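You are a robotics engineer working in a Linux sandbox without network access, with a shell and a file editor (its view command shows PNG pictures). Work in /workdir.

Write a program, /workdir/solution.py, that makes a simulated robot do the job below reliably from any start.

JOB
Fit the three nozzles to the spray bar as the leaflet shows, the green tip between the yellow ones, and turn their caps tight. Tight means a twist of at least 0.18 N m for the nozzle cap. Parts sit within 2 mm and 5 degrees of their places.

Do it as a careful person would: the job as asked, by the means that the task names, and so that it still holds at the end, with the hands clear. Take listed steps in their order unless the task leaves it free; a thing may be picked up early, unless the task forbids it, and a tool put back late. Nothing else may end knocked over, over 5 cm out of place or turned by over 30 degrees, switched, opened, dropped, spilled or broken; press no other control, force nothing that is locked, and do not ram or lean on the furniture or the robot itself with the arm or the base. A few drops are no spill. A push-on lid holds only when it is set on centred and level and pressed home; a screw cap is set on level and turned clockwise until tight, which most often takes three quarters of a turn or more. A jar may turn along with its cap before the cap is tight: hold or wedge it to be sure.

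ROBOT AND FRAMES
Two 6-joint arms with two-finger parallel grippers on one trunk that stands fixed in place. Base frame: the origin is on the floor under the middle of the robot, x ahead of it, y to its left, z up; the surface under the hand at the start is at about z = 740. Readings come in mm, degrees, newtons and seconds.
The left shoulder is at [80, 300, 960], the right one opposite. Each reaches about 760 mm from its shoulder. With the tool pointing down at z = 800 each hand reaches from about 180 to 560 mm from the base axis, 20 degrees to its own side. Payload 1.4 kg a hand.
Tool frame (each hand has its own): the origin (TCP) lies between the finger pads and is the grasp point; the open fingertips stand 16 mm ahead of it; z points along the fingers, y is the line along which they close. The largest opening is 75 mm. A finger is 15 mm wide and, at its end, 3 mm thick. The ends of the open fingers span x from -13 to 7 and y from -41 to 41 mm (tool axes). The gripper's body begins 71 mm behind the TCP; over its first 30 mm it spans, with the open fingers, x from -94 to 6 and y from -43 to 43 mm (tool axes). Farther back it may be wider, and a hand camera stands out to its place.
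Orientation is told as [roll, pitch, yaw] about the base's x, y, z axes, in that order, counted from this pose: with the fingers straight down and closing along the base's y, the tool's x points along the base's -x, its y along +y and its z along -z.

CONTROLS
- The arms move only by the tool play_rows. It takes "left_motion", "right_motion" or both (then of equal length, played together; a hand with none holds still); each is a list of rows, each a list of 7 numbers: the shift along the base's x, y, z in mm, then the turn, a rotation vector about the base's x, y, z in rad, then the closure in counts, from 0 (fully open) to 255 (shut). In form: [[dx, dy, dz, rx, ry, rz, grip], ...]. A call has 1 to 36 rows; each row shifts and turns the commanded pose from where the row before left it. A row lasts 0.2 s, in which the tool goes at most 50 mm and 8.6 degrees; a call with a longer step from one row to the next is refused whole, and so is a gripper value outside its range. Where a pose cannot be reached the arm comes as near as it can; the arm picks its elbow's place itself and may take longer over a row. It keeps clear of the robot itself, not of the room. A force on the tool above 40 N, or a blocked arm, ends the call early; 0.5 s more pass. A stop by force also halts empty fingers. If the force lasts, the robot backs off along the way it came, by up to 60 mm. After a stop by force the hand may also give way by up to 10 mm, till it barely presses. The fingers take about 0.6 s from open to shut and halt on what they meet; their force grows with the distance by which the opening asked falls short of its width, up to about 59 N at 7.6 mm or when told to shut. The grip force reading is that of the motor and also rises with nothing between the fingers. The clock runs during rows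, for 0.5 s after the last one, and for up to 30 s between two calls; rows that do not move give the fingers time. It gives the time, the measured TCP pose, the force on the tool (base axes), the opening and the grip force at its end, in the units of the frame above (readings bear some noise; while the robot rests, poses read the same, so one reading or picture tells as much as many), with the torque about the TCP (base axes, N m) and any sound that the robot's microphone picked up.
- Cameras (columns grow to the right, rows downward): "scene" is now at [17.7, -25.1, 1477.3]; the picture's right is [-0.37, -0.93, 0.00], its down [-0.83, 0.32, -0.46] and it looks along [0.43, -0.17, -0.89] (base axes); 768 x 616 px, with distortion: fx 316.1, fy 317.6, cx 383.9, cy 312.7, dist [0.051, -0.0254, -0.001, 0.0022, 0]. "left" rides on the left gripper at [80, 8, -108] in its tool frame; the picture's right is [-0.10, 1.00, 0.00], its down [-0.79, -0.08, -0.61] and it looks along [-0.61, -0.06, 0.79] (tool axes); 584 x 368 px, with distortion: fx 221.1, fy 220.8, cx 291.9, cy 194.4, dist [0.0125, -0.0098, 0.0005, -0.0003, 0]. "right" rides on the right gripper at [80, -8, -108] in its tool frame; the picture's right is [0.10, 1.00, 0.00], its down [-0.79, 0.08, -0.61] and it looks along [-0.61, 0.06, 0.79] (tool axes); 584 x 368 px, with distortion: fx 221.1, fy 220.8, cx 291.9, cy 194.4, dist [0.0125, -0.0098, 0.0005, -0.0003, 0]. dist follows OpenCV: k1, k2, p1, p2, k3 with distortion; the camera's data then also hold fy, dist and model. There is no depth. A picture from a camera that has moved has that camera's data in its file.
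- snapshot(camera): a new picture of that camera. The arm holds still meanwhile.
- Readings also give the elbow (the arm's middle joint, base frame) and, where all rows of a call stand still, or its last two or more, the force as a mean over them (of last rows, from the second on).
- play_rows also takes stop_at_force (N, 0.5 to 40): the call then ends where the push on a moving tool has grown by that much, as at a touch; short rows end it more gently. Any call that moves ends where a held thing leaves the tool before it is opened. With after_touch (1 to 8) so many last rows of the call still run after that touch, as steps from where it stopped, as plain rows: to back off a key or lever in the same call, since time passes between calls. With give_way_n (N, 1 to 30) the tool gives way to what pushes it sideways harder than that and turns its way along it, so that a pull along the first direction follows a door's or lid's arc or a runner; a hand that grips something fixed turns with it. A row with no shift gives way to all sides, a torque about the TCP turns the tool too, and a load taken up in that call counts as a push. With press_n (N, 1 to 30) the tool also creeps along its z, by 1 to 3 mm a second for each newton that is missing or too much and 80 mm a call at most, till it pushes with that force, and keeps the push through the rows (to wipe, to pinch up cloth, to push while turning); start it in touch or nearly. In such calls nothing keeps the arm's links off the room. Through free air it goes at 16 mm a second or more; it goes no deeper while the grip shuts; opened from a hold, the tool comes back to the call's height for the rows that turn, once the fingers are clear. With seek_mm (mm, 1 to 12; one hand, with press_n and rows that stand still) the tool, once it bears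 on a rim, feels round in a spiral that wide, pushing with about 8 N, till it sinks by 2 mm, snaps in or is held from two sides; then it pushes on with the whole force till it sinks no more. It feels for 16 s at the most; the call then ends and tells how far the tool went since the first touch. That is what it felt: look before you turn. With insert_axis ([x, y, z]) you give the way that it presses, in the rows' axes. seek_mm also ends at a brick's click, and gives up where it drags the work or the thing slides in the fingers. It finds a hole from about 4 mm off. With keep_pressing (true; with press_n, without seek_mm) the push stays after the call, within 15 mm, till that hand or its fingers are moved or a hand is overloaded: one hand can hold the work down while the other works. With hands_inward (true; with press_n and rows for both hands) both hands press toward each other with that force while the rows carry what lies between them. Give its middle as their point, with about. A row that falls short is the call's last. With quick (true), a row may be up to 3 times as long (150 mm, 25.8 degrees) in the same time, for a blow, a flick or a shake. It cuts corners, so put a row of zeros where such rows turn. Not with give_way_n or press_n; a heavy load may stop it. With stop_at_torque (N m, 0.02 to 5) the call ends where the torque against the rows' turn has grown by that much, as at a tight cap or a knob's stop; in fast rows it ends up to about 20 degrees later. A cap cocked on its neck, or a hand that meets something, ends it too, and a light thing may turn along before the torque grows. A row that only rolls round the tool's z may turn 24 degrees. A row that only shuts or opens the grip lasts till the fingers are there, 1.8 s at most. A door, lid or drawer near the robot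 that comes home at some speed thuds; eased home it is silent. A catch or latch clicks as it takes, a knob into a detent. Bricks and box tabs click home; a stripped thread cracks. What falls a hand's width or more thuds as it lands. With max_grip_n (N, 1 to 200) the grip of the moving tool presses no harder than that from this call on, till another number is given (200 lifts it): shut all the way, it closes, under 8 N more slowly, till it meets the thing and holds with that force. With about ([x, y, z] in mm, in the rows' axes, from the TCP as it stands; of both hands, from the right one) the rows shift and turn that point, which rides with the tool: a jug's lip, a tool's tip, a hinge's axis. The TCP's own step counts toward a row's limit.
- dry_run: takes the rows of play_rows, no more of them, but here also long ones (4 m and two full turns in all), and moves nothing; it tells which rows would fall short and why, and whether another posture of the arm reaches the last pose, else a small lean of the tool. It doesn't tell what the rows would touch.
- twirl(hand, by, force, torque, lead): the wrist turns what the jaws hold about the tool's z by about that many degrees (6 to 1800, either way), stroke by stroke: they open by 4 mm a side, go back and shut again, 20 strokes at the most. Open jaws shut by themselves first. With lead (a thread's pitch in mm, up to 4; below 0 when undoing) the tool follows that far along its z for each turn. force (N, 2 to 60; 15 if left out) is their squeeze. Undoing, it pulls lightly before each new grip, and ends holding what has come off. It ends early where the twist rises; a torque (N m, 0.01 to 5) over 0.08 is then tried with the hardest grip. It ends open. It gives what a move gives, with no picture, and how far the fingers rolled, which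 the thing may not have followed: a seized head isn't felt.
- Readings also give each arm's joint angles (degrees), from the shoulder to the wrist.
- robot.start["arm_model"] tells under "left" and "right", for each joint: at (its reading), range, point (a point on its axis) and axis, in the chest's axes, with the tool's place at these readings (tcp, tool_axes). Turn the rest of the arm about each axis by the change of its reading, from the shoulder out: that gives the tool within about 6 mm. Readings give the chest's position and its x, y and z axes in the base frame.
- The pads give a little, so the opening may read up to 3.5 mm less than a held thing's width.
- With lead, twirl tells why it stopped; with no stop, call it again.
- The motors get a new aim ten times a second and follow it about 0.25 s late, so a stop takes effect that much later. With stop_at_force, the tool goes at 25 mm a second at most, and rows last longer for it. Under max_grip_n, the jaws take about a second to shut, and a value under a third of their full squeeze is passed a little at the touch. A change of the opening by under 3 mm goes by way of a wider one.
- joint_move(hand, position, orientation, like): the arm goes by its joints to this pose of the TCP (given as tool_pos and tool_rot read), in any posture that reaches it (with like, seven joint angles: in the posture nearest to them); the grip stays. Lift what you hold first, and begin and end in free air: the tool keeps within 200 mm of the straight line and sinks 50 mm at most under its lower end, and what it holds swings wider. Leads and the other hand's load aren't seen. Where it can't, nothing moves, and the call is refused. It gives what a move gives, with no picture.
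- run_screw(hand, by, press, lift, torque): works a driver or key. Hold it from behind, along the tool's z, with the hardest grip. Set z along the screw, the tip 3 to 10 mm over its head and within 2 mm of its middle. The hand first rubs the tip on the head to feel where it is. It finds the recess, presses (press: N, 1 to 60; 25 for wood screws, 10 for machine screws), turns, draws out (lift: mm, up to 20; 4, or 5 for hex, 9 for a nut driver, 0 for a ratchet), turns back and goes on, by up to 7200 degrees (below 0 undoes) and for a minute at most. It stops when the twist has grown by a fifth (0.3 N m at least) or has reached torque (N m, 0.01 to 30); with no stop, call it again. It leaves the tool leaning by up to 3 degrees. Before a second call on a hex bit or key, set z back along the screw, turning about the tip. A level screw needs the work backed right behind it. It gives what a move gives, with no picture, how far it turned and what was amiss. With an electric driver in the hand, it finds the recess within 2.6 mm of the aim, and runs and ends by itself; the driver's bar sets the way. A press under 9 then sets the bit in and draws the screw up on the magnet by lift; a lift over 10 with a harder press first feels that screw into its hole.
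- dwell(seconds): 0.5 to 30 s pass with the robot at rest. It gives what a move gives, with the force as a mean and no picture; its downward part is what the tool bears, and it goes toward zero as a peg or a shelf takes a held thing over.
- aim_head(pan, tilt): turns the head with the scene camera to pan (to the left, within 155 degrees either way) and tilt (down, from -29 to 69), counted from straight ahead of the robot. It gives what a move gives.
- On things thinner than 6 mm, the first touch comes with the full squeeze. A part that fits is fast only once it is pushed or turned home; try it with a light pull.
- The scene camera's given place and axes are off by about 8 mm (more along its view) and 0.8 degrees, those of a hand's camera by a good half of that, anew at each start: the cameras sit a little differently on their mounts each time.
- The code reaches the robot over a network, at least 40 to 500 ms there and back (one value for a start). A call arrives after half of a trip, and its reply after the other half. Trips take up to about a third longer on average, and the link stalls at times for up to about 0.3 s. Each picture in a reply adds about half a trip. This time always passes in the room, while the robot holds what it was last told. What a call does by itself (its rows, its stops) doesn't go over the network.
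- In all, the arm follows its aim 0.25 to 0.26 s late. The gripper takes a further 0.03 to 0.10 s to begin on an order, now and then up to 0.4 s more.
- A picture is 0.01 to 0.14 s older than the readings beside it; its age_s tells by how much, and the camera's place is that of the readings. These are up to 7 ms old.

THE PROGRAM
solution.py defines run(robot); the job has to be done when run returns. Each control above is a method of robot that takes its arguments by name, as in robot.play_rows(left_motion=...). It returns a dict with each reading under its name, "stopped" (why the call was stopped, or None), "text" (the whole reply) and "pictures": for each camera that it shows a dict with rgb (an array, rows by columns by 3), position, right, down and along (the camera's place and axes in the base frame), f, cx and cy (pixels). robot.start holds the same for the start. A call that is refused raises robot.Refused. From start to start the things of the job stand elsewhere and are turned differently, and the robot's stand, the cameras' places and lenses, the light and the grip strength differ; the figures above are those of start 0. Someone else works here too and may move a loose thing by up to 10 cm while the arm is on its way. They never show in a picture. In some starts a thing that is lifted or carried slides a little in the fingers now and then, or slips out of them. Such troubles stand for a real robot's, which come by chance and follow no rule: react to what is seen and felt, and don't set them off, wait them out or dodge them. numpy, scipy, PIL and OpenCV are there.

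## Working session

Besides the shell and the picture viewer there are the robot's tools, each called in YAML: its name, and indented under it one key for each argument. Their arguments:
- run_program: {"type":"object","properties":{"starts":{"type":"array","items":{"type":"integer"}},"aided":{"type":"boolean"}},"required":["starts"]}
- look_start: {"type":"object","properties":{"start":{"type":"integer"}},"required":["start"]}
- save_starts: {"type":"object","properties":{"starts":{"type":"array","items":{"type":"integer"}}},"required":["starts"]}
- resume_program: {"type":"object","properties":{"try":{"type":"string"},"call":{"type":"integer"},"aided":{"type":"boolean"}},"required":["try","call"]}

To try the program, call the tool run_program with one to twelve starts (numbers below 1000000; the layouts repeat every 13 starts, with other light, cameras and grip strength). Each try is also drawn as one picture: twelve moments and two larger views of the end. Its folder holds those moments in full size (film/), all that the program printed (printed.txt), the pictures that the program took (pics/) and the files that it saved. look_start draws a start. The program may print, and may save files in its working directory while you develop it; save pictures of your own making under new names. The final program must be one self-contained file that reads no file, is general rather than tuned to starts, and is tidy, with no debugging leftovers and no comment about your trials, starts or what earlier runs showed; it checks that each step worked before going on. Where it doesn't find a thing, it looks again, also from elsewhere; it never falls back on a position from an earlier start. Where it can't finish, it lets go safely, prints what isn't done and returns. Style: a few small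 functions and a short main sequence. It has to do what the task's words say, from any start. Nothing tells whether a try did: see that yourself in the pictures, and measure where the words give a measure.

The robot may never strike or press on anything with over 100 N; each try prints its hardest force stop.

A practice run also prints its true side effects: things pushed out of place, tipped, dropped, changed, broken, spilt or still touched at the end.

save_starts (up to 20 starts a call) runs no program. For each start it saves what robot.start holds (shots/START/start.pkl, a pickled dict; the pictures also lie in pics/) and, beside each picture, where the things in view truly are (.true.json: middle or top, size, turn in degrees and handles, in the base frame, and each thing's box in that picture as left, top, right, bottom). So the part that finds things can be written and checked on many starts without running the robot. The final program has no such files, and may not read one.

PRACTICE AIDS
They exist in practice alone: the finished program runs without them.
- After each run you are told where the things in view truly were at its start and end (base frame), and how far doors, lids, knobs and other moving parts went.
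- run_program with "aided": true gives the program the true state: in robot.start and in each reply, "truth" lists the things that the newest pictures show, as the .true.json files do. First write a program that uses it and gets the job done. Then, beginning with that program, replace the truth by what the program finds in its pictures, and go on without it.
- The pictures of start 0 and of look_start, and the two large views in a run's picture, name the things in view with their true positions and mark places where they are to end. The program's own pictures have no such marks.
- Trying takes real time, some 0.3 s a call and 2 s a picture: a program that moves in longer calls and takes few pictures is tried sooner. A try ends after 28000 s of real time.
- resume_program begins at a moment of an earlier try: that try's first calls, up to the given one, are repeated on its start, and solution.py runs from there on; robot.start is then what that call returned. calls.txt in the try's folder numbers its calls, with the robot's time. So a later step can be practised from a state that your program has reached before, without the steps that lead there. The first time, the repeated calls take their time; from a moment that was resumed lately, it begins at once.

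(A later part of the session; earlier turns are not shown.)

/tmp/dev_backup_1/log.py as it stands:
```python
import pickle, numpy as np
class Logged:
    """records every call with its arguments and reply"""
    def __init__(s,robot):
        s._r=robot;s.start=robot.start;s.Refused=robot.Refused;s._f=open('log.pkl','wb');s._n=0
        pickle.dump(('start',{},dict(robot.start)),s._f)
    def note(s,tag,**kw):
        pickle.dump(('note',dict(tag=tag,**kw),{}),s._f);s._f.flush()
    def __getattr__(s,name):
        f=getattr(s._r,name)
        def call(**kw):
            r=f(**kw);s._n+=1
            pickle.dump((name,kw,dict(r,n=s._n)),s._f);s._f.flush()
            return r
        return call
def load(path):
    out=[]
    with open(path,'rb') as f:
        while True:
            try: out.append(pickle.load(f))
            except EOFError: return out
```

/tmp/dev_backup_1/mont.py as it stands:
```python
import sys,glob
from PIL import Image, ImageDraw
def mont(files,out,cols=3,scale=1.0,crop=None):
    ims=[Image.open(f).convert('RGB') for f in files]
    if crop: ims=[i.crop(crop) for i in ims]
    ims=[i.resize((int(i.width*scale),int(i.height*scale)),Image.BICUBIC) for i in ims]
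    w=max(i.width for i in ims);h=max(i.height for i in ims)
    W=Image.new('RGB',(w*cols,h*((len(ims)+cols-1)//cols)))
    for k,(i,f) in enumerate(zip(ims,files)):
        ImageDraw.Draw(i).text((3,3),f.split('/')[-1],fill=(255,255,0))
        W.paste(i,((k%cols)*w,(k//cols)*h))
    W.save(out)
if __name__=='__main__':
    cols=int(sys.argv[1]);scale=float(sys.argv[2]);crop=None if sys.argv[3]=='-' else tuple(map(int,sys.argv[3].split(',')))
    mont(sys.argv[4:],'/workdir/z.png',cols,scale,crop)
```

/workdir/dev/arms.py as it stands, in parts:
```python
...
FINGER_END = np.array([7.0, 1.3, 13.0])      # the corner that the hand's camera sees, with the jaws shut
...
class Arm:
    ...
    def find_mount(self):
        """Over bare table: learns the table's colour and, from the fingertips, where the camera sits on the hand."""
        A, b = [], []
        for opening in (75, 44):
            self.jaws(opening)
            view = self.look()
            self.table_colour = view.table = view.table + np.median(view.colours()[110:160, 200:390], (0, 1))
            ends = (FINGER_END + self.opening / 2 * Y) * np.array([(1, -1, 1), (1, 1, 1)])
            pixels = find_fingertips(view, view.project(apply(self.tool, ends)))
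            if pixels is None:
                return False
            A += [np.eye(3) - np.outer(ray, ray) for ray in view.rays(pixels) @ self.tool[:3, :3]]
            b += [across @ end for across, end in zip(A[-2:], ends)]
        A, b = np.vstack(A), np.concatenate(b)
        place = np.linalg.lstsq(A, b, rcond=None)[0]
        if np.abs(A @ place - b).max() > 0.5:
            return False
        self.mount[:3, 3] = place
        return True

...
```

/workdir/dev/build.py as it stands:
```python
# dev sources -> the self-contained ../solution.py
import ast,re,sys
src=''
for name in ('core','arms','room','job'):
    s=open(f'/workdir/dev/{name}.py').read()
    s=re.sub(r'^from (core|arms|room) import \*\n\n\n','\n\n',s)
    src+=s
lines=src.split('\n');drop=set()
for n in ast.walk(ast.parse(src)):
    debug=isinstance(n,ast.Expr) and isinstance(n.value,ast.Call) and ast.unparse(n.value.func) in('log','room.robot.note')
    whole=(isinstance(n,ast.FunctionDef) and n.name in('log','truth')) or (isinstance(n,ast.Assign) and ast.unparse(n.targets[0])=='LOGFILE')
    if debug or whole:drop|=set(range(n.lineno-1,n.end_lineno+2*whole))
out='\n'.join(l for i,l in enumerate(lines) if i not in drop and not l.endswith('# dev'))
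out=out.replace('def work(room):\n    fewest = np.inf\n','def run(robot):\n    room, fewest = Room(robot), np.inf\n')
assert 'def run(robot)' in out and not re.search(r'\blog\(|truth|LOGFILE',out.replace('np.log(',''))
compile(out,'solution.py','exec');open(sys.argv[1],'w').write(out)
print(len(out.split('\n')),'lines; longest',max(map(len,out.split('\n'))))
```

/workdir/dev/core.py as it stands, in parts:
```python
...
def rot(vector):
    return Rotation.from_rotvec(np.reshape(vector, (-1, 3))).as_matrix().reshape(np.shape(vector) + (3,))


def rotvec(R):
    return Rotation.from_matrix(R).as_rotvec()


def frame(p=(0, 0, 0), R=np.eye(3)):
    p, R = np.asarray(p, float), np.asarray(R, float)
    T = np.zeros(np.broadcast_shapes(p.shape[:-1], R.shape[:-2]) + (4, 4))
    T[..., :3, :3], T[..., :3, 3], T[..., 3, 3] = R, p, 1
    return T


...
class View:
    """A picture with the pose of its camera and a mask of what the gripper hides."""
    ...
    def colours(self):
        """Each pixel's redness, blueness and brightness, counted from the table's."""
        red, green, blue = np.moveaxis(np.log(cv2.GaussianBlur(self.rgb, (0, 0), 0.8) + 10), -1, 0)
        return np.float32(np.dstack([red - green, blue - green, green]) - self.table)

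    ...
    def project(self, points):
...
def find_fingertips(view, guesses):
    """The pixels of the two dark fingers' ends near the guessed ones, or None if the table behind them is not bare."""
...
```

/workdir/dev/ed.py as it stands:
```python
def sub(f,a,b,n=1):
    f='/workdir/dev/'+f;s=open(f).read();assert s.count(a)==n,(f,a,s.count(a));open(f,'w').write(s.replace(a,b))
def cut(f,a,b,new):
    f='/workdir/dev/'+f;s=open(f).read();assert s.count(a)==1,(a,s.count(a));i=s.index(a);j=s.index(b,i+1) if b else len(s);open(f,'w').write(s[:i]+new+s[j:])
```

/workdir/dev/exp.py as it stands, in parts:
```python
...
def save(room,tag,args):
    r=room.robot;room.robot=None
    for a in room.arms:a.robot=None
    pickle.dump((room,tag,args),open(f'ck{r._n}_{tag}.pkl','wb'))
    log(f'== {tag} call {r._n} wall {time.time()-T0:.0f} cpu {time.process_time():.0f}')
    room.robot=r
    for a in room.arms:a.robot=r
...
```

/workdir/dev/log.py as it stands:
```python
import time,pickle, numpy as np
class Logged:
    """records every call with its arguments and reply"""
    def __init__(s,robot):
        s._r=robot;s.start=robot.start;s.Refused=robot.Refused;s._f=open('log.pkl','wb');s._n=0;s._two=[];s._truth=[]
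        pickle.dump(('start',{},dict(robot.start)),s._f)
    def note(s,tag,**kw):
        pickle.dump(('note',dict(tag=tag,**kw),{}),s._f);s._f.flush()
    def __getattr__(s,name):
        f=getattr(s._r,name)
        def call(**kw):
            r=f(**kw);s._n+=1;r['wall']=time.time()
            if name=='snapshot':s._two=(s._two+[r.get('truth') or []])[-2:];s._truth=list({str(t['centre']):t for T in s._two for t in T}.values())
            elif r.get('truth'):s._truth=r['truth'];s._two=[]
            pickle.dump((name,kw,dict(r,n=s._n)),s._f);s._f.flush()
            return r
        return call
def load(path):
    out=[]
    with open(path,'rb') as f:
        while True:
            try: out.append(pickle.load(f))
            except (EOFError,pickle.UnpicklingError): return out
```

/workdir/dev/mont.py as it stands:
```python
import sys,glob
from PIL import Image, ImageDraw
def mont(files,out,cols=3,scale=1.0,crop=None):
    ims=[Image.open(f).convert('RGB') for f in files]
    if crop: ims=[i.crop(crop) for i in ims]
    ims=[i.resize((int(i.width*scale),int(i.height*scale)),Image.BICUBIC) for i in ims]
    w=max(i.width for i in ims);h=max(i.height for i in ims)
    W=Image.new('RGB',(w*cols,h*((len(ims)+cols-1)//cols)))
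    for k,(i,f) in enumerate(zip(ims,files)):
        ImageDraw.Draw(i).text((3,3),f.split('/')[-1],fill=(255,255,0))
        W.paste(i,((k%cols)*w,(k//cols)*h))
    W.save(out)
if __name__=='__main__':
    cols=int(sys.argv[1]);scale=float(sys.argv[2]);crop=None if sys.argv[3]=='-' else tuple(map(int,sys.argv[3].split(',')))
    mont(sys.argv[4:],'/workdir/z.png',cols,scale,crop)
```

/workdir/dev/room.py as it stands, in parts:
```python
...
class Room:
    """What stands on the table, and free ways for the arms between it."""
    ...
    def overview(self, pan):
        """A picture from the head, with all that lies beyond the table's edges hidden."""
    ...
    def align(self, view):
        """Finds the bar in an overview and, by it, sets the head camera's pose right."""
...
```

```bash
cd /workdir/dev; cat > t15.py <<'EOF'
import glob,re,numpy as np,collections
S=collections.defaultdict(list)
for f in sorted(glob.glob('../runs/02[018]_*/dev.txt')):
    V=collections.defaultdict(list)
    for l in open(f):
        w=l.replace('[',' ').replace(']',' ').split()
        if not w:continue
        if w[0]=='sight':V['sight share '+w[1]].append(float(w[2]));V['sight met '+w[1]].append(float(w[3]))
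        if w[0]=='bar' and l.startswith('   '):V['bar share'].append(float(w[1]));V['bar met'].append(float(w[2]))
        if w[0]=='inspect':
            k=2 if w[1]=='cap' else 3;V['inspect '+w[1]].append(float(w[k]))
        if w[0]=='cover':V['cover sum '+w[1]].append(float(w[2])+float(w[3]));V['cover share '+w[1]].append(float(w[3]))
        if w[:2]==['seat','fit']:V['seat share'].append(float(w[2]))
        if w[:2]==['seat','reach'] and len(w)>2:V['-seat reach'].append(-max(map(float,w[2:])))
        if w[0]=='tip' and len(w)>1:V['tip cover'].append(float(w[1]))
        if w[0]=='face':V['face'].append(float(w[1]))
    for k,v in V.items():S[k].append((np.median(v),min(v),f[8:20]))
for k in sorted(S):
    v=sorted(S[k]);m=sorted(x[1] for x in v);print(f'{k:18} start medians low',[round(float(x[0]),2) for x in v[:3]],'mid',round(float(v[len(v)//2][0]),2),'high',round(float(v[-1][0]),2),'| mins',[round(x,2) for x in m[:5]])
EOF
python3 t15.py
cat > t16.py <<'EOF'
import glob,json,numpy as np,sys
from PIL import Image
import room as R
from room import *
from multiprocessing import Pool
def pic(f):
    d=json.load(open(f[:-3]+'json'));d['rgb']=np.array(Image.open(f).convert('RGB'));return d
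def one(d):
    fs=sorted(glob.glob(f'{d}/pics/*_scene.png'))[1:];out=[]
    for f in (fs[0],fs[len(fs)//2],fs[-1]):
        class Rb:
            def aim_head(**k):pass
            def snapshot(**k):return {'pictures':{'scene':pic(f)}}
        r=Room.__new__(Room);r.robot=Rb;r.bar=None;r.fitted=[[],[],[]];rec=[]
        so=search_outline
        R.search_outline=lambda *a,**k:rec.append(so(*a,**k)) or rec[-1]
        r.align(r.overview(0));out.append(round(float(rec[0].share),2) if rec else 0)
    return min(out),out,d[8:]
if __name__=='__main__':
    ds=[d for d in sorted(glob.glob('../runs/0*')) if d[8:11] in('020','021','028','029','030')]
    res=sorted(Pool(4).map(one,ds));print(res[:6],res[len(res)//2])
EOF
python3 t16.py
```

```text
-seat reach        start medians low [-8.81, -8.68, -8.67] mid -8.51 high -8.28 | mins [-9.02, -8.95, -8.9, -8.89, -8.88]
bar met            start medians low [104.49, 128.0, 130.04] mid 151.66 high 175.76 | mins [7.0, 10.0, 14.0, 14.0, 16.0]
bar share          start medians low [0.82, 0.89, 0.89] mid 0.92 high 0.94 | mins [0.68, 0.68, 0.68, 0.68, 0.69]
cover share blu    start medians low [0.64, 0.66, 0.66] mid 0.78 high 0.92 | mins [0.0, 0.0, 0.27, 0.35, 0.37]
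cover share cap    start medians low [0.87, 0.88, 0.88] mid 0.91 high 0.93 | mins [0.0, 0.09, 0.57, 0.64, 0.67]
cover share gre    start medians low [0.59, 0.61, 0.65] mid 0.76 high 0.88 | mins [0.26, 0.31, 0.32, 0.4, 0.4]
cover share yel    start medians low [0.62, 0.69, 0.71] mid 0.81 high 0.85 | mins [0.02, 0.48, 0.49, 0.5, 0.53]
cover sum blu      start medians low [1.08, 1.1, 1.13] mid 1.23 high 1.38 | mins [0.0, 0.0, 0.64, 0.7, 0.87]
cover sum cap      start medians low [1.43, 1.45, 1.46] mid 1.52 high 1.59 | mins [0.0, 0.59, 1.13, 1.26, 1.29]
cover sum gre      start medians low [1.11, 1.17, 1.2] mid 1.37 high 1.49 | mins [0.74, 0.76, 0.77, 0.89, 0.9]
cover sum yel      start medians low [1.35, 1.35, 1.36] mid 1.44 high 1.52 | mins [0.31, 0.98, 1.03, 1.08, 1.11]
face               start medians low [1.02, 1.02, 1.02] mid 1.04 high 1.07 | mins [1.01, 1.01, 1.02, 1.02, 1.02]
inspect blue       start medians low [0.86, 0.88, 0.91] mid 0.98 high 1.02 | mins [0.77, 0.78, 0.81, 0.81, 0.82]
inspect cap        start medians low [0.99, 1.0, 1.0] mid 1.03 high 1.05 | mins [0.99, 0.99, 0.99, 0.99, 0.99]
inspect green      start medians low [0.8, 0.87, 0.88] mid 0.95 high 1.0 | mins [0.7, 0.82, 0.84, 0.85, 0.86]
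inspect yellow     start medians low [0.81, 0.81, 0.85] mid 0.94 high 0.99 | mins [0.71, 0.77, 0.78, 0.81, 0.81]
seat share         start medians low [0.77, 0.77, 0.78] mid 0.81 high 0.86 | mins [0.0, 0.0, 0.0, 0.0, 0.0]
sight met left     start medians low [88.38, 247.0, 247.07] mid 278.08 high 317.77 | mins [47.65, 92.73, 102.91, 103.8, 104.0]
sight met right    start medians low [257.44, 257.81, 261.68] mid 281.0 high 306.49 | mins [95.0, 95.0, 104.0, 110.09, 111.09]
sight share left   start medians low [0.28, 0.84, 0.84] mid 0.89 high 0.92 | mins [0.2, 0.55, 0.57, 0.73, 0.75]
sight share right  start medians low [0.83, 0.86, 0.86] mid 0.9 high 0.92 | mins [0.36, 0.4, 0.76, 0.79, 0.79]
tip cover          start medians low [0.42, 0.42, 0.43] mid 0.46 high 0.49 | mins [0.36, 0.37, 0.37, 0.38, 0.38]
[(0.66, [0.85, 0.83, 0.66], '030_start322'), (0.66, [0.86, 0.85, 0.66], '020_start55'), (0.66, [0.87, 0.86, 0.66], '020_start75'), (0.66, [0.88, 0.81, 0.66], '029_start211'), (0.66, [0.88, 0.86, 0.66], '030_start315'), (0.67, [0.83, 0.83, 0.67], '030_start317')] (0.68, [0.91, 0.87, 0.68], '029_start203')
```

```bash
cd /workdir; ls runs/020_start64/pics | grep right.png | head -6 | tr '\n' ' '; sed -n 1,45p runs/020_start64/calls.txt | awk '{printf "%s:%s ", $1, substr($4,1,4)}'; cat runs/020_start64/printed.txt | head -3; cd dev; cat > t17.py <<'EOF'
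import glob,json,numpy as np
from PIL import Image
from arms import *
def pic(f):
    d=json.load(open(f[:-3]+'json'));d['rgb']=np.array(Image.open(f).convert('RGB'));return d
R=[]
for d in sorted(glob.glob('../runs/0*')):
    if d[8:11] not in('019','020','021','028','029','030'):continue
    for side in('left','right'):
        s=1 if side=='left' else -1
        mount=frame((80,8*s,-108),rot(rotvec(np.array([[-0.10*s,1.0,0],[-0.79,-0.08*s,-0.61],[-0.61,-0.06*s,0.79]]).T)))
        f=sorted(glob.glob(f'{d}/pics/0*_{side}.png'))[1]
        v=View(pic(f));v.pose=mount;v.table=np.median(v.colours()[110:160,200:390],(0,1))
        green,col=cv2.GaussianBlur(v.rgb[...,1],(0,0),.6),v.colours()
        G=v.project((FINGER_END+37.5*Y)*np.array([(1,-1,1),(1,1,1)]));px=find_fingertips(v,G)
        for k,g in enumerate(G):
            u,w=(g-(34,28)).round().astype(int);win=np.s_[w:w+68,u:u+68];p=green[win];t=np.median(p[:20])
            R.append((round(float(p.max()/t),2),round(float(np.abs(col[win][...,1]).max()),2),None if px is None else (px[k]-g).round(),d[8:],side,round(float(t)),round(float(np.percentile(p,4)/t),2)))
print(sorted(R,key=lambda r:-r[0])[:5]);print(sorted(R,key=lambda r:-r[1])[:5]);print(sorted(R,key=lambda r:-r[-1])[:3])
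o=np.array([r[2] for r in R if r[2] is not None]);print(o.min(0),o.max(0),o.std(0),sum(r[2] is None for r in R)//2,len(R)//2)
EOF
python3 t17.py
```

```text
000_right.png 299_right.png 302_right.png 304_right.png 306_right.png 308_right.png 1:play 2:join 3:play 4:join 5:aim_ 6:snap 7:play 8:play 9:snap 10:play 11:snap 12:play 13:snap 14:play 15:snap 16:play 17:snap 18:play 19:snap 20:play 21:snap 22:play 23:snap 24:play 25:snap 26:play 27:snap 28:play 29:play 30:play 31:play 32:play 33:join 34:aim_ 35:snap 36:play 37:play 38:snap 39:play 40:snap 41:play 42:snap 43:play 44:snap 45:play Setback: the left camera does not find the bar
Setback: the left camera does not find the bar
Setback: the left camera does not find the barTraceback (most recent call last):
  File "/workdir/dev/t17.py", line 12, in <module>
    f=sorted(glob.glob(f'{d}/pics/0*_{side}.png'))[1]
      ~~~~~~~~~~~~~~~~~~~~~~~~~~~~~~~~~~~~~~~~~~~~^^^
IndexError: list index out of range
```

```bash
cd /workdir/dev; sed -i "s#f=sorted(glob.glob(f'{d}/pics/0\*_{side}.png'))\[1\]#f=(sorted(glob.glob(f'{d}/pics/0*_{side}.png'))+[None])[1]\n        if not f:continue#" t17.py; python3 t17.py
```

```text
[(1.26, 0.03, array([4., 5.]), '019_start45', 'right', 125, 0.46), (1.26, 0.05, array([-11.,   1.]), '020_start63', 'right', 101, 0.38), (1.23, 0.04, array([ 5., -3.]), '019_start45', 'left', 105, 0.43), (1.23, 0.04, array([3., 0.]), '029_start206', 'left', 130, 0.48), (1.23, 0.03, array([-1., 12.]), '029_start206', 'right', 145, 0.43)]
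[(1.15, 0.16, array([2., 4.]), '030_start319', 'left', 110, 0.48), (1.1, 0.07, array([-0., -3.]), '021_start61', 'right', 82, 0.32), (1.15, 0.07, array([-0.,  1.]), '030_start212', 'right', 98, 0.38), (1.15, 0.06, array([ 2., -2.]), '019_start17', 'left', 124, 0.48), (1.05, 0.06, array([  3., -12.]), '019_start48', 'left', 146, 0.38)]
[(1.12, 0.02, array([ 6., 13.]), '029_start206', 'right', 151, 0.54), (1.11, 0.02, array([0., 9.]), '020_start62', 'right', 120, 0.51), (1.1, 0.04, array([10.,  1.]), '029_start208', 'right', 117, 0.51)]
[-15. -12.] [15. 13.] [4.94140937 4.48647044] 0 143
```

```bash
cd /workdir/dev; cat moved.py; grep -n -i "shove" -A28 job_v2.txt job_v3.txt | grep -v "log(" | cut -c1-170 | head -70
```

```text
import sys,re,numpy as np
from log import load
for d in sys.argv[1:]:
    L=load(d+'/log.pkl');S=[r for n,k,r in L if n=='snapshot' and k['camera']=='scene']
    if not S or not S[0].get('truth'):continue
    P=lambda r:[(t['name'],np.array(t['centre']),t['tilt']) for t in r['truth'] if ('strainer' in t['name'] or 'nozzle' in t['name']) and 'holder' not in t['name']]
    known=P(S[0]);rel=[np.array([float(v) for v in re.findall(r'-?\d+\.?\d*',l.split('[')[1])[:3]]) for l in open(d+'/dev.txt') if l.startswith('  stands <')]
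    out=[];prev=known
    for r in S[1:]:
        now=P(r)
        for n,c,t in now:
            if c[2]<790 and not any(n==m and np.linalg.norm(c-e)<8 for m,e,_ in known) and not any(np.linalg.norm(c-e)<15 for e in rel):
                gone=[e for m,e,_ in prev if m==n and e[2]<790 and not any(np.linalg.norm(e-f)<8 for _,f,_ in now)]
                out.append(f"{r['n']}:{n[:6]} {[e.astype(int).tolist() for e in gone]}>{c.astype(int).tolist()} t{t}");known.append((n,c,t))
        prev=now
    W=[(n,np.array([float(v) for v in re.findall(r'-?\d+\.?\d*',l.split('<')[1].split('[')[1])[:3]])) for n,l in enumerate(open(d+'/dev.txt')) if l.startswith('  width') and '<' in l]
    out+=[f"pick {c.astype(int).tolist()}" for n,c in W if not any(np.linalg.norm(c-e)<8 for _,e,_ in known) and not any(np.linalg.norm(c-e)<15 for e in rel)]
    print(d[-11:],'; '.join(out).replace(', ',','))
job_v3.txt:256:def shoves(room, arm, part):
job_v3.txt-257-    """The merit and the poses of an arm's best stroke that moves a part into the open with one finger.
job_v3.txt-258-
job_v3.txt-259-    The open hand lies on its side, so that its lower finger reaches in under the bar; that finger
job_v3.txt-260-    pushes with its end, or sideways with its straight edge.
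job_v3.txt-261-    """
job_v3.txt-262-    yaw, tilt, side, sideways = grid(np.arange(-75, 76, 7.5) * DEG, np.arange(50, 66, 5) * DEG, (1, -1), (0, 1))
job_v3.txt-263-    R, ahead = heading(yaw, tilt) @ rot(np.outer(side, np.pi / 2 * Z)), rot(np.outer(yaw, Z)) @ X
job_v3.txt-264-    way = np.where(sideways[:, None], R[:, :, 0], ahead)
job_v3.txt-265-    touch = np.einsum("nij,nj->ni", R, np.c_[1 + 6 * sideways, -39 * side, 13 - 8 * sideways])
job_v3.txt-266-    touch[:, 2] = R[:, 2] @ (13 * Z) - 40.5 * side * R[:, 2, 1]
job_v3.txt-267-    aim = part.centre * (1, 1, 0) + (room.level(part.centre) + 2) * Z - touch
job_v3.txt-268-    moves = np.arange(-12, 69, 4.0)[:, None, None] * way
job_v3.txt-269-    stroke = aim + moves - max(part.kind.radius, part.lying * part.kind.height / 2) * way
job_v3.txt-270-    poses = frame(np.vstack([stroke[0] - np.arange(48, 0, -6)[:, None, None] * ahead, stroke]), R)
job_v3.txt-271-    free = np.isfinite(strain(room, arm, poses, 3.0, opening=75, without=part.centre))
job_v3.txt-272-    solids, balls = room.solids(part.centre), part.on_level(room.level(part.centre)).balls()
job_v3.txt-273-    free[12:] &= (distance(solids, balls[:, :3] + moves[4:, :, None]) - balls[:, 3]).min(-1) > -2
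job_v3.txt-274-    ends = (part.centre + moves) * (1, 1, 0) + (SOCKET_TOP - 49) * Z
job_v3.txt-275-    space = distance(solids, ends) - 22 * (apply(inv(room.bar), ends)[..., 0] > 0)
job_v3.txt-276-    merit = room.varied(np.minimum(space, 32) / 4 - np.linalg.norm(moves, axis=-1) / 80)[5:]
job_v3.txt-277-    merit[~np.logical_and.accumulate(free)[13:]] = -np.inf
job_v3.txt-278-    last, k = np.unravel_index(merit.argmax(), merit.shape)
job_v3.txt-280-    return merit.max(), arm, poses[[0, 8, 13 + last], k]
job_v3.txt-281-
job_v3.txt-282-
job_v3.txt:283:def shove(room, part):
job_v3.txt-284-    """Moves a part that cannot be pinched where it is."""
job_v3.txt:285:    merit, arm, poses = max((shoves(room, arm, part) for arm in room.arms), key=lambda option: option[0])
job_v3.txt-286-    if not np.isfinite(merit):
job_v3.txt-287-        raise Trouble(f"no hand can get at the {part.kind.name}")
job_v3.txt-288-    room.park(room.other(arm))
job_v3.txt-289-    arm.jaws(75)
job_v3.txt-290-    room.travel(arm, shifted(poses[0], 12 * Z))
job_v3.txt-291-    room.look(arm, room.by_bar(part.centre))
job_v3.txt-292-    try:
job_v3.txt-293-        for pose in poses:
job_v3.txt-294-            arm.slide(inv(arm.to_bar) @ pose, 30)
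job_v3.txt-296-    finally:
job_v3.txt-297-        for pose in (poses[1], poses[0], shifted(poses[0], 12 * Z)):
job_v3.txt-298-            arm.slide(inv(arm.to_bar) @ pose, 60)
job_v3.txt-299-
job_v3.txt-300-
job_v3.txt-301-def set_down(room, arm, fitter):
job_v3.txt-302-    """Puts the load on a free spot of the table, standing if it can."""
job_v3.txt-303-    load = arm.load
job_v3.txt-304-    spot, R, cost = placings(room, arm, fitter, load.pose[None, :3, 2], load.kind)
job_v3.txt-305-    if not len(spot):
job_v3.txt-306-        raise Trouble(f"there is no room for the {load.kind.name}")
job_v3.txt-307-    spot, R = spot[cost.argmin()], R[cost.argmin()]
job_v3.txt-308-    lowest = (np.vstack([load.rims(), FINGER_CORNERS]) @ R.T)[:, 2].min()
job_v3.txt-309-    goal = frame((spot - R @ PAD) * (1, 1, 0) + (TABLE - lowest) * Z, R)
job_v3.txt-310-    room.park(room.other(arm))
job_v3.txt-311-    room.travel(arm, shifted(goal, 30 * Z))
job_v3.txt-312-    for depth in (5, 9, 13, 17):
job_v3.txt-313-        arm.slide(shifted(goal, -depth * Z), 25)
job_v3.txt-315-        if arm.tool[2, 3] - goal[2, 3] + depth > 3.5:
job_v3.txt-316-            break
job_v3.txt-317-    room.parts.append(Part(load.kind, arm.tool @ load.pose))
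job_v3.txt-318-    arm.release(arm.opening + 22)
job_v3.txt-320-
job_v3.txt-321-
job_v3.txt-322-# ---------------------------------------------------------------- fitting a part
job_v3.txt-323-
--
job_v3.txt:474:        return shove(room, part)
job_v3.txt-475-    arm, yaw, tilt, fitter = choice
job_v3.txt-476-    pick(room, arm, part, yaw, tilt)
job_v3.txt-477-    if fitter:
job_v3.txt-478-        set_down(room, arm, fitter)
```

```bash
cd /workdir/dev; cat > e.py <<'EOF'
from ed import *
sub('arms.py','np.abs(A @ place - b).max() > 0.5:','np.abs(A @ place - b).max() > 1.0:')
EOF
python3 e.py; python3 build.py ../solution.py; cd ..; diff solution.py dev/final_029.txt; cp solution.py dev/final_033.txt; grep -n "open(\|import \|print(" solution.py
```

```text
1617 lines; longest 120
650c650
<         if np.abs(A @ place - b).max() > 1.0:
---
>         if np.abs(A @ place - b).max() > 0.5:
7:import copy
8:import itertools
9:from dataclasses import dataclass, replace
11:import cv2
12:import numpy as np
13:from scipy.optimize import least_squares
14:from scipy.spatial.transform import Rotation
1603:        print("Setback:", trouble)
1616:    print("Not done: " + ", ".join(left_to_do(room)) if left_to_do(room) else "All three nozzles are fitted and tight.")
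```

run_program:
  starts: [4001,4002,4003,4004,4005,4006,4007,4008,4009,4010,4011,4012]

```text
start 4001: the program ran to its end; ended at 1461 s after 681 calls; force stops 0; side effects: none; picture: runs/033_start4001/film.png
truly, at the start (base frame, mm): blue strainer middle [437.0, 244.0, 753.0], turned 50.0 degrees; yellow nozzle tip middle [493.0, 358.0, 757.0], turned -92.0 degrees; blue strainer middle [468.0, 72.0, 753.0], turned 12.0 degrees; green nozzle tip middle [519.0, 463.0, 747.0], turned -36.0 degrees; blue strainer middle [501.0, 130.0, 753.0], turned 17.0 degrees; yellow nozzle tip middle [375.0, 170.0, 749.0], turned 60.0 degrees; nozzle cap middle [417.0, -171.0, 748.0], turned 51.0 degrees; nozzle cap middle [465.0, -353.0, 748.0], turned 67.0 degrees; nozzle cap middle [637.0, -306.0, 748.0], turned 26.0 degrees; nozzle parts holder middle [525.0, 357.0, 749.0], turned -92.0 degrees; spray bar leaflet middle [717.0, -19.0, 873.0], turned -101.0 degrees
truly, at the end (base frame, mm): yellow nozzle tip middle [540.0, 110.0, 829.0], turned -123.0 degrees; green nozzle tip middle [540.0, 0.0, 829.0], turned -51.0 degrees; yellow nozzle tip middle [541.0, -110.0, 829.0], turned 29.0 degrees; nozzle cap middle [540.0, 110.0, 821.0], turned 57.0 degrees; nozzle cap middle [540.0, -110.0, 821.0], turned 70.0 degrees; nozzle cap middle [540.0, 0.0, 821.0], turned 31.0 degrees; nozzle parts holder middle [525.0, 357.0, 749.0], turned -92.0 degrees
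All three nozzles are fitted and tight.

start 4002: the program ran to its end; ended at 1246 s after 700 calls; force stops 0; side effects: none; picture: runs/033_start4002/film.png
truly, at the start (base frame, mm): blue strainer middle [501.0, 44.0, 753.0], turned -38.0 degrees; yellow nozzle tip middle [534.0, 424.0, 757.0], turned -105.0 degrees; blue strainer middle [436.0, 89.0, 753.0], turned 71.0 degrees; green nozzle tip middle [544.0, 529.0, 747.0], turned -6.0 degrees; blue strainer middle [607.0, 161.0, 753.0], turned 46.0 degrees; yellow nozzle tip middle [505.0, 358.0, 757.0], turned -81.0 degrees; nozzle cap middle [481.0, -109.0, 748.0], turned -104.0 degrees; nozzle cap middle [497.0, -249.0, 748.0], turned -119.0 degrees; nozzle cap middle [629.0, -211.0, 748.0], turned 176.0 degrees; nozzle parts holder middle [565.0, 416.0, 749.0], turned -105.0 degrees
truly, at the end (base frame, mm): yellow nozzle tip middle [540.0, 210.0, 829.0], turned -128.0 degrees; green nozzle tip middle [540.0, 100.0, 829.0], turned -146.0 degrees; yellow nozzle tip middle [540.0, -10.0, 829.0], turned -120.0 degrees; nozzle cap middle [540.0, 210.0, 821.0], turned -81.0 degrees; nozzle cap middle [540.0, -10.0, 821.0], turned -122.0 degrees; nozzle cap middle [540.0, 100.0, 821.0], turned -166.0 degrees; nozzle parts holder middle [565.0, 416.0, 749.0], turned -105.0 degrees
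All three nozzles are fitted and tight.

start 4003: the program ran to its end; ended at 1326 s after 652 calls; force stops 0; side effects: none; picture: runs/033_start4003/film.png
truly, at the start (base frame, mm): blue strainer middle [486.0, -12.0, 753.0], turned -108.0 degrees; yellow nozzle tip middle [405.0, 252.0, 757.0], turned -62.0 degrees; blue strainer middle [628.0, 187.0, 753.0], turned 12.0 degrees; green nozzle tip middle [382.0, 296.0, 757.0], turned -62.0 degrees; blue strainer middle [433.0, -159.0, 753.0], turned 124.0 degrees; yellow nozzle tip middle [468.0, 37.0, 749.0], turned -102.0 degrees; nozzle cap middle [472.0, -384.0, 748.0], turned -106.0 degrees; nozzle cap middle [341.0, -353.0, 748.0], turned 68.0 degrees; nozzle cap middle [673.0, -377.0, 748.0], turned -79.0 degrees; nozzle parts holder middle [433.0, 267.0, 749.0], turned -62.0 degrees
truly, at the end (base frame, mm): yellow nozzle tip middle [540.0, 10.0, 829.0], turned -87.0 degrees; green nozzle tip middle [540.0, -100.0, 829.0], turned -100.0 degrees; yellow nozzle tip middle [540.0, -210.0, 829.0], turned -132.0 degrees; nozzle cap middle [540.0, -210.0, 821.0], turned -103.0 degrees; nozzle cap middle [540.0, 10.0, 821.0], turned 81.0 degrees; nozzle cap middle [540.0, -100.0, 821.0], turned -76.0 degrees; nozzle parts holder middle [433.0, 267.0, 749.0], turned -62.0 degrees
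All three nozzles are fitted and tight.

start 4004: the program ran to its end; ended at 1629 s after 797 calls; force stops 0; side effects: none; picture: runs/033_start4004/film.png
truly, at the start (base frame, mm): blue strainer middle [463.0, -225.0, 753.0], turned 108.0 degrees; yellow nozzle tip middle [541.0, 189.0, 757.0], turned -117.0 degrees; blue strainer middle [420.0, 83.0, 753.0], turned -30.0 degrees; green nozzle tip middle [564.0, 233.0, 757.0], turned -117.0 degrees; blue strainer middle [508.0, -155.0, 753.0], turned 126.0 degrees; yellow nozzle tip middle [492.0, 7.0, 749.0], turned 126.0 degrees; nozzle cap middle [428.0, -500.0, 748.0], turned 152.0 degrees; nozzle cap middle [443.0, -436.0, 748.0], turned -113.0 degrees; nozzle cap middle [619.0, -462.0, 748.0], turned -97.0 degrees; nozzle parts holder middle [570.0, 174.0, 749.0], turned -117.0 degrees
truly, at the end (base frame, mm): yellow nozzle tip middle [540.0, -90.0, 829.0], turned -141.0 degrees; green nozzle tip middle [540.0, -200.0, 829.0], turned -155.0 degrees; yellow nozzle tip middle [540.0, -310.0, 829.0], turned 117.0 degrees; nozzle cap middle [540.0, -310.0, 821.0], turned 159.0 degrees; nozzle cap middle [540.0, -90.0, 821.0], turned -94.0 degrees; nozzle cap middle [540.0, -200.0, 821.0], turned -93.0 degrees
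Setback: the blue strainer is no longer where it was
Setback: the yellow tip is no longer where it was
Setback: the yellow tip is no longer where it was
All three nozzles are fitted and tight.

start 4005: the program ran to its end; ended at 1383 s after 750 calls; force stops 0; side effects: none; picture: runs/033_start4005/film.png
truly, at the start (base frame, mm): blue strainer middle [689.0, 301.0, 753.0], turned 129.0 degrees; yellow nozzle tip middle [461.0, 157.0, 747.0], turned -179.0 degrees; blue strainer middle [380.0, 144.0, 753.0], turned 99.0 degrees; green nozzle tip middle [458.0, 305.0, 757.0], turned -92.0 degrees; blue strainer middle [359.0, -10.0, 753.0], turned -107.0 degrees; yellow nozzle tip middle [492.0, 136.0, 749.0], turned -103.0 degrees; nozzle cap middle [371.0, -334.0, 748.0], turned -83.0 degrees; nozzle cap middle [511.0, -586.0, 748.0], turned 126.0 degrees; nozzle cap middle [458.0, -293.0, 748.0], turned 6.0 degrees; nozzle parts holder middle [488.0, 254.0, 749.0], turned -92.0 degrees
truly, at the end (base frame, mm): yellow nozzle tip middle [540.0, 10.0, 829.0], turned 178.0 degrees; green nozzle tip middle [540.0, -100.0, 829.0], turned -131.0 degrees; yellow nozzle tip middle [541.0, -210.0, 829.0], turned -142.0 degrees; nozzle cap middle [540.0, -100.0, 821.0], turned -77.0 degrees; nozzle cap middle [540.0, -210.0, 821.0], turned 140.0 degrees; nozzle cap middle [540.0, 10.0, 821.0], turned 10.0 degrees; nozzle parts holder middle [488.0, 254.0, 749.0], turned -92.0 degrees
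Setback: the blue strainer is no longer where it was
All three nozzles are fitted and tight.

start 4006: the program ran to its end; ended at 1385 s after 683 calls; force stops 0; side effects: none; picture: runs/033_start4006/film.png
truly, at the start (base frame, mm): blue strainer middle [480.0, 185.0, 753.0], turned -137.0 degrees; yellow nozzle tip middle [581.0, 294.0, 757.0], turned -62.0 degrees; blue strainer middle [663.0, 396.0, 747.0], turned 124.0 degrees; green nozzle tip middle [396.0, 308.0, 749.0], turned 110.0 degrees; blue strainer middle [443.0, 138.0, 753.0], turned 169.0 degrees; yellow nozzle tip middle [604.0, 250.0, 757.0], turned -62.0 degrees; nozzle cap middle [384.0, -278.0, 748.0], turned -95.0 degrees; nozzle cap middle [442.0, -409.0, 748.0], turned -5.0 degrees; nozzle cap middle [470.0, -251.0, 748.0], turned -108.0 degrees
truly, at the end (base frame, mm): yellow nozzle tip middle [540.0, 60.0, 829.0], turned -85.0 degrees; green nozzle tip middle [540.0, -50.0, 829.0], turned 69.0 degrees; yellow nozzle tip middle [540.0, -160.0, 829.0], turned -107.0 degrees; nozzle cap middle [540.0, -50.0, 821.0], turned -94.0 degrees; nozzle cap middle [540.0, -160.0, 821.0], turned -13.0 degrees; nozzle cap middle [540.0, 60.0, 821.0], turned -104.0 degrees; nozzle parts holder middle [608.0, 309.0, 749.0], turned -62.0 degrees
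All three nozzles are fitted and tight.

start 4007: the program ran to its end; ended at 1266 s after 640 calls; force stops 0; side effects: none; picture: runs/033_start4007/film.png
truly, at the start (base frame, mm): blue strainer middle [491.0, -55.0, 753.0], turned 43.0 degrees; yellow nozzle tip middle [562.0, 206.0, 757.0], turned -93.0 degrees; blue strainer middle [686.0, 26.0, 753.0], turned -42.0 degrees; green nozzle tip middle [379.0, 170.0, 749.0], turned -147.0 degrees; blue strainer middle [474.0, -132.0, 753.0], turned -155.0 degrees; yellow nozzle tip middle [493.0, -15.0, 749.0], turned -91.0 degrees; nozzle cap middle [397.0, -440.0, 748.0], turned -97.0 degrees; nozzle cap middle [609.0, -596.0, 748.0], turned -124.0 degrees; nozzle cap middle [458.0, -362.0, 748.0], turned 81.0 degrees; nozzle parts holder middle [594.0, 204.0, 749.0], turned -93.0 degrees; spray bar leaflet middle [710.0, -286.0, 873.0], turned -82.0 degrees
truly, at the end (base frame, mm): yellow nozzle tip middle [540.0, -40.0, 829.0], turned -114.0 degrees; green nozzle tip middle [539.0, -150.0, 829.0], turned 175.0 degrees; yellow nozzle tip middle [540.0, -260.0, 829.0], turned -130.0 degrees; nozzle cap middle [540.0, -150.0, 821.0], turned -88.0 degrees; nozzle cap middle [540.0, -260.0, 821.0], turned -109.0 degrees; nozzle cap middle [540.0, -40.0, 821.0], turned 88.0 degrees
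All three nozzles are fitted and tight.

start 4008: the program ran to its end; ended at 1259 s after 632 calls; force stops 0; side effects: none; picture: runs/033_start4008/film.png
truly, at the start (base frame, mm): blue strainer middle [627.0, 8.0, 753.0], turned 45.0 degrees; yellow nozzle tip middle [353.0, 98.0, 757.0], turned -155.0 degrees; blue strainer middle [512.0, 285.0, 753.0], turned -42.0 degrees; green nozzle tip middle [414.0, 331.0, 749.0], turned -85.0 degrees; blue strainer middle [580.0, -37.0, 753.0], turned -22.0 degrees; yellow nozzle tip middle [360.0, 45.0, 757.0], turned -10.0 degrees; nozzle cap middle [429.0, -427.0, 748.0], turned 22.0 degrees; nozzle cap middle [369.0, -491.0, 748.0], turned 12.0 degrees; nozzle cap middle [532.0, -402.0, 748.0], turned -95.0 degrees; nozzle parts holder middle [372.0, 124.0, 749.0], turned -74.0 degrees
truly, at the end (base frame, mm): yellow nozzle tip middle [539.0, 10.0, 829.0], turned 179.0 degrees; green nozzle tip middle [540.0, -100.0, 829.0], turned -124.0 degrees; yellow nozzle tip middle [540.0, -210.0, 829.0], turned -50.0 degrees; nozzle cap middle [540.0, -100.0, 821.0], turned 45.0 degrees; nozzle cap middle [540.0, -210.0, 821.0], turned 24.0 degrees; nozzle cap middle [540.0, 10.0, 821.0], turned -73.0 degrees
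All three nozzles are fitted and tight.

start 4009: the program ran to its end; ended at 1412 s after 639 calls; force stops 0; side effects: none; picture: runs/033_start4009/film.png
truly, at the start (base frame, mm): blue strainer middle [507.0, 160.0, 759.0], turned -177.0 degrees; yellow nozzle tip middle [362.0, 246.0, 757.0], turned -87.0 degrees; blue strainer middle [400.0, 111.0, 753.0], turned 164.0 degrees; green nozzle tip middle [363.0, 444.0, 749.0], turned 89.0 degrees; blue strainer middle [506.0, 47.0, 753.0], turned -171.0 degrees; yellow nozzle tip middle [349.0, 186.0, 759.0], turned 60.0 degrees; nozzle cap middle [377.0, -248.0, 748.0], turned -15.0 degrees; nozzle cap middle [385.0, -381.0, 748.0], turned 27.0 degrees; nozzle cap middle [452.0, -195.0, 748.0], turned 18.0 degrees; nozzle parts holder middle [394.0, 248.0, 749.0], turned -87.0 degrees; spray bar leaflet middle [715.0, -102.0, 873.0], turned -84.0 degrees
truly, at the end (base frame, mm): yellow nozzle tip middle [540.0, 110.0, 829.0], turned -103.0 degrees; green nozzle tip middle [540.0, -1.0, 829.0], turned 35.0 degrees; yellow nozzle tip middle [540.0, -110.0, 829.0], turned 30.0 degrees; nozzle cap middle [540.0, 0.0, 821.0], turned -11.0 degrees; nozzle cap middle [540.0, -110.0, 821.0], turned 38.0 degrees; nozzle cap middle [540.0, 110.0, 821.0], turned 30.0 degrees; nozzle parts holder middle [394.0, 248.0, 749.0], turned -87.0 degrees
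All three nozzles are fitted and tight.

start 4010: the program ran to its end; ended at 1239 s after 675 calls; force stops 0; side effects: none; picture: runs/033_start4010/film.png
truly, at the start (base frame, mm): blue strainer middle [502.0, -27.0, 753.0], turned -96.0 degrees; yellow nozzle tip middle [536.0, 252.0, 757.0], turned -99.0 degrees; blue strainer middle [453.0, -155.0, 753.0], turned -83.0 degrees; green nozzle tip middle [382.0, 313.0, 749.0], turned 74.0 degrees; blue strainer middle [454.0, 277.0, 753.0], turned 95.0 degrees; yellow nozzle tip middle [331.0, 74.0, 749.0], turned -35.0 degrees; nozzle cap middle [369.0, -235.0, 748.0], turned -18.0 degrees; nozzle cap middle [631.0, -482.0, 748.0], turned 8.0 degrees; nozzle cap middle [623.0, -256.0, 748.0], turned -31.0 degrees; nozzle parts holder middle [568.0, 247.0, 749.0], turned -99.0 degrees
truly, at the end (base frame, mm): yellow nozzle tip middle [540.0, 10.0, 829.0], turned -122.0 degrees; green nozzle tip middle [540.0, -100.0, 829.0], turned 35.0 degrees; yellow nozzle tip middle [540.0, -210.0, 829.0], turned -82.0 degrees; nozzle cap middle [540.0, 10.0, 821.0], turned -8.0 degrees; nozzle cap middle [540.0, -210.0, 821.0], turned 11.0 degrees; nozzle cap middle [540.0, -100.0, 821.0], turned -59.0 degrees
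All three nozzles are fitted and tight.

start 4011: the program ran to its end; ended at 1491 s after 646 calls; force stops 0; side effects: none; picture: runs/033_start4011/film.png
truly, at the start (base frame, mm): blue strainer middle [383.0, 17.0, 753.0], turned 43.0 degrees; yellow nozzle tip middle [535.0, 341.0, 757.0], turned -108.0 degrees; blue strainer middle [311.0, 232.0, 753.0], turned 171.0 degrees; green nozzle tip middle [340.0, 363.0, 749.0], turned -122.0 degrees; blue strainer middle [480.0, -111.0, 753.0], turned -86.0 degrees; yellow nozzle tip middle [520.0, 294.0, 757.0], turned -108.0 degrees; nozzle cap middle [471.0, -285.0, 748.0], turned -101.0 degrees; nozzle cap middle [558.0, -468.0, 748.0], turned -99.0 degrees; nozzle cap middle [436.0, -378.0, 748.0], turned -116.0 degrees; nozzle parts holder middle [566.0, 331.0, 749.0], turned -108.0 degrees
truly, at the end (base frame, mm): yellow nozzle tip middle [540.0, 60.0, 829.0], turned -139.0 degrees; green nozzle tip middle [540.0, -50.0, 829.0], turned -179.0 degrees; yellow nozzle tip middle [540.0, -160.0, 829.0], turned -159.0 degrees; nozzle cap middle [540.0, 60.0, 821.0], turned -83.0 degrees; nozzle cap middle [540.0, -160.0, 821.0], turned -95.0 degrees; nozzle cap middle [540.0, -50.0, 821.0], turned -93.0 degrees; nozzle parts holder middle [565.0, 331.0, 749.0], turned -108.0 degrees
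All three nozzles are fitted and tight.

start 4012: the program ran to its end; ended at 1251 s after 628 calls; force stops 0; side effects: none; picture: runs/033_start4012/film.png
truly, at the start (base frame, mm): blue strainer middle [380.0, 6.0, 753.0], turned 0.0 degrees; yellow nozzle tip middle [463.0, 185.0, 757.0], turned -90.0 degrees; blue strainer middle [472.0, -112.0, 753.0], turned -83.0 degrees; green nozzle tip middle [474.0, 322.0, 749.0], turned -33.0 degrees; blue strainer middle [511.0, -74.0, 753.0], turned 28.0 degrees; yellow nozzle tip middle [343.0, -2.0, 749.0], turned -65.0 degrees; nozzle cap middle [497.0, -350.0, 748.0], turned -114.0 degrees; nozzle cap middle [481.0, -543.0, 748.0], turned 155.0 degrees; nozzle cap middle [550.0, -428.0, 748.0], turned -108.0 degrees; nozzle parts holder middle [495.0, 185.0, 749.0], turned -90.0 degrees
truly, at the end (base frame, mm): yellow nozzle tip middle [541.0, -40.0, 829.0], turned -116.0 degrees; green nozzle tip middle [540.0, -151.0, 829.0], turned -79.0 degrees; yellow nozzle tip middle [540.0, -260.0, 829.0], turned -103.0 degrees; nozzle cap middle [540.0, -40.0, 821.0], turned -140.0 degrees; nozzle cap middle [540.0, -260.0, 821.0], turned 173.0 degrees; nozzle cap middle [540.0, -150.0, 821.0], turned -111.0 degrees
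All three nozzles are fitted and tight.
```

```bash
cd /workdir; python3 - <<'EOF'
from PIL import Image,ImageDraw
import glob
M=Image.new('RGB',(1752,1104))
for k,d in enumerate(sorted(glob.glob('runs/033_*'))):
    f=sorted(glob.glob(d+'/pics/*.png'))[-1]
    i=Image.open(f).convert('RGB').rotate(180).crop((0,90,584,366));ImageDraw.Draw(i).text((3,3),d[9:],fill=(255,255,0));M.paste(i,(k%3*584,k//3*276))
M.save('z.png')
EOF
ls runs/033_start4004/pics | grep png | sed 's/.png//;s/_scene/S/;s/_left/l/;s/_right/r/' | tr '\n' ' '; echo; ls runs/033_start4005/pics | grep png | sed 's/.png//;s/_scene/S/;s/_left/l/;s/_right/r/' | head -70 | tr '\n' ' '
```

```text
000l 000r 000S 007S 011l 013l 016l 018l 021l 024l 026l 029l 031l 034l 039r 042r 044r 047r 050r 052r 055r 057r 060r 062r 066S 070l 072l 079r 082r 086r 093l 094r 095l 099r 100l 110r 111l 118S 121r 124r 128r 131r 134r 138r 145l 146r 147l 150r 151l 160r 161l 168S 171r 173r 181S 184r 186r 191S 194r 196r 202l 205l 209l 221S 224l 226l 232r 235r 238r 242r 245r 248r 262S 265r 267r 270r 273r 277r 283l 284r 285l 289r 290l 298r 299l 306S 309l 311l 314l 317l 320l 324l 330r 331l 332r 335l 336r 345l 346r 352S 355l 357l 360l 363l 366l 369l 376r 377l 378r 381l 382r 395l 396r 402S 405l 407l 412r 415r 419r 422r 425r 428r 435S 438l 440l 445r 448r 451r 455r 458r 461r 468S 471r 473r 476r 479r 482r 485r 492l 493r 494l 497r 498l 506r 507l 510r 511l 520r 521l 527S 530r 532r 535r 538r 541r 547l 548r 549l 552r 553l 562r 563l 569S 572r 574r 577r 580r 583r 589l 590r 591l 594r 595l 606r 607l 613S 616r 618r 621r 624r 627r 633l 634r 635l 638r 639l 650r 651l 656r 658r 718r 720r 723r 725r 786r 788r 791r 793r 850r 852r 
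000l 000r 000S 007S 010l 013l 015l 018l 020l 023l 025l 028l 030l 033l 038r 040r 043r 045r 048r 050r 053r 055r 058r 060r 064S 068l 070l 074l 077l 081l 085l 092r 093l 094r 098l 099r 111l 112r 119S 122l 125l 131r 134r 137r 145l 146r 147l 150r 151l 167r 168l 174S 177r 179r 187S 190r 192r 197S 200l 202l 208r 211r 214r 218r 225l 226r 227l 230r 231l 239r 
```

View /workdir/z.png

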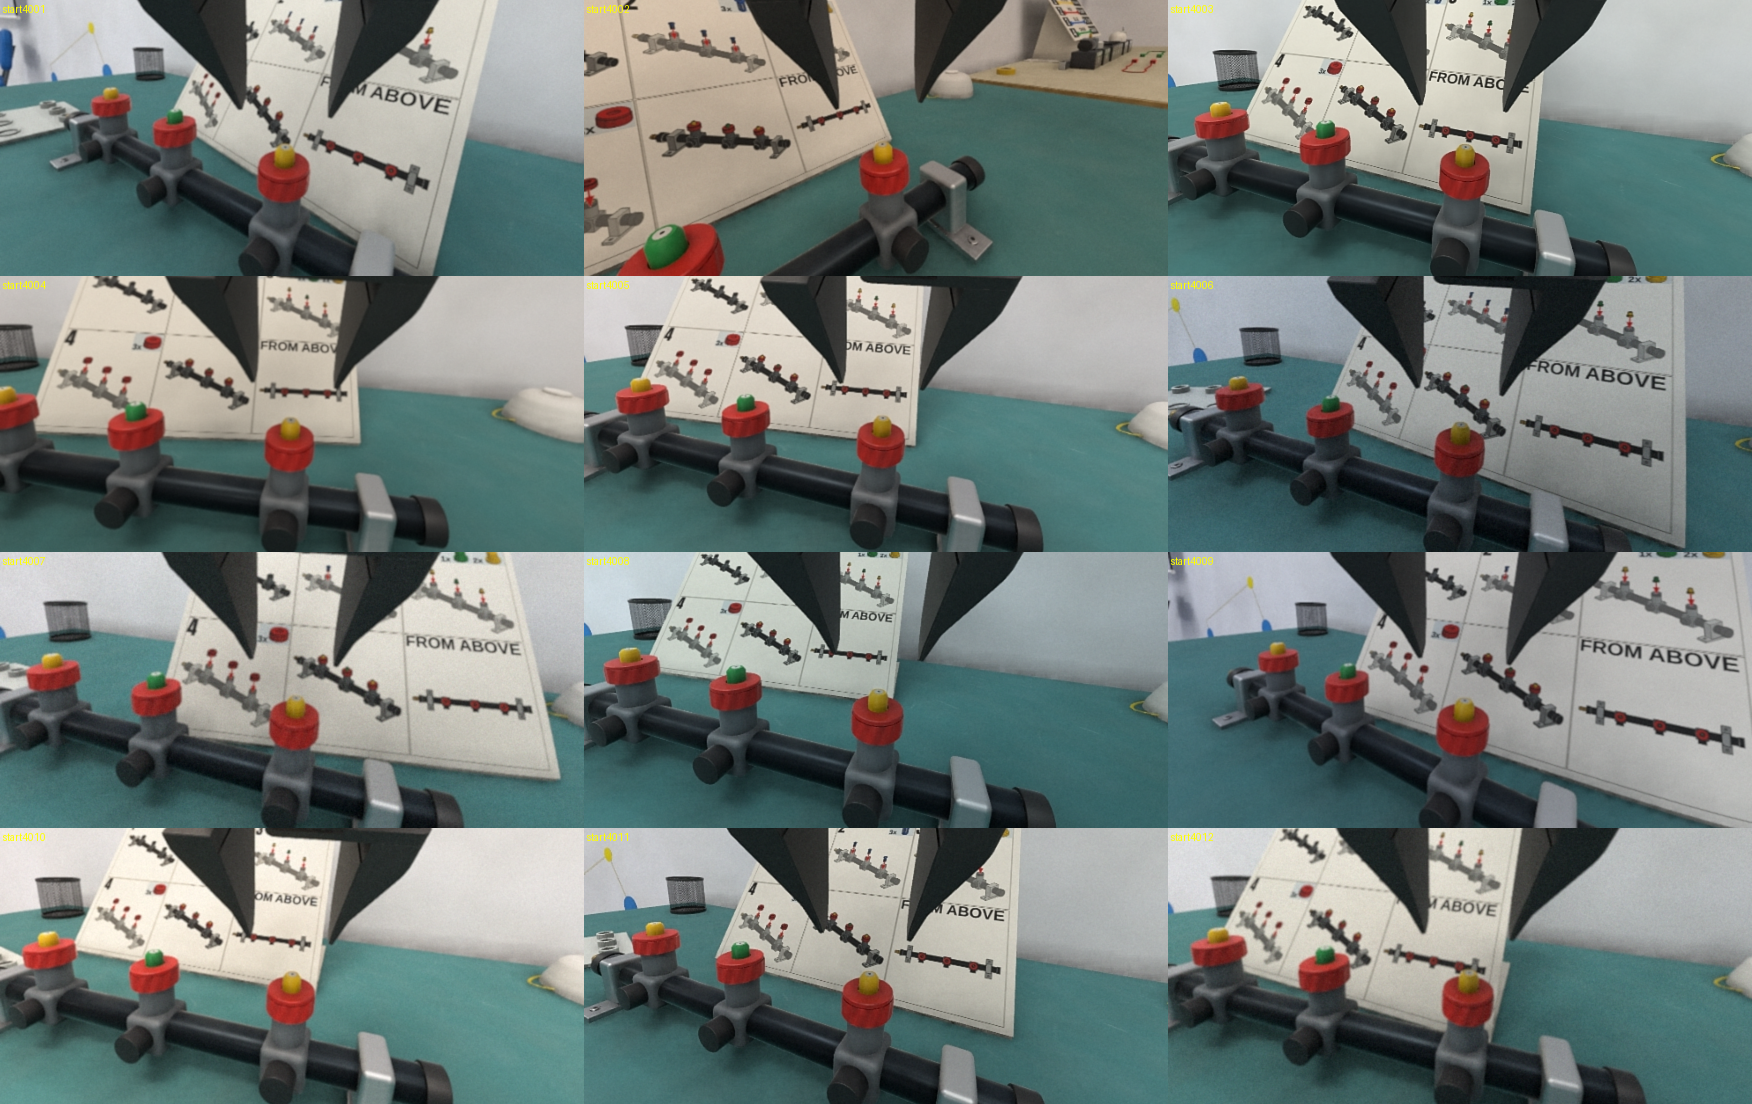

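```bash
cd /workdir; P=runs/033_start4004/pics; python3 dev/mont.py 6 1.25 175,100,410,300 $P/{412,415,419,422,425,428,445,448,451,455,458,461,476,479,482,485}_right.png
```

```text
(no output)
```

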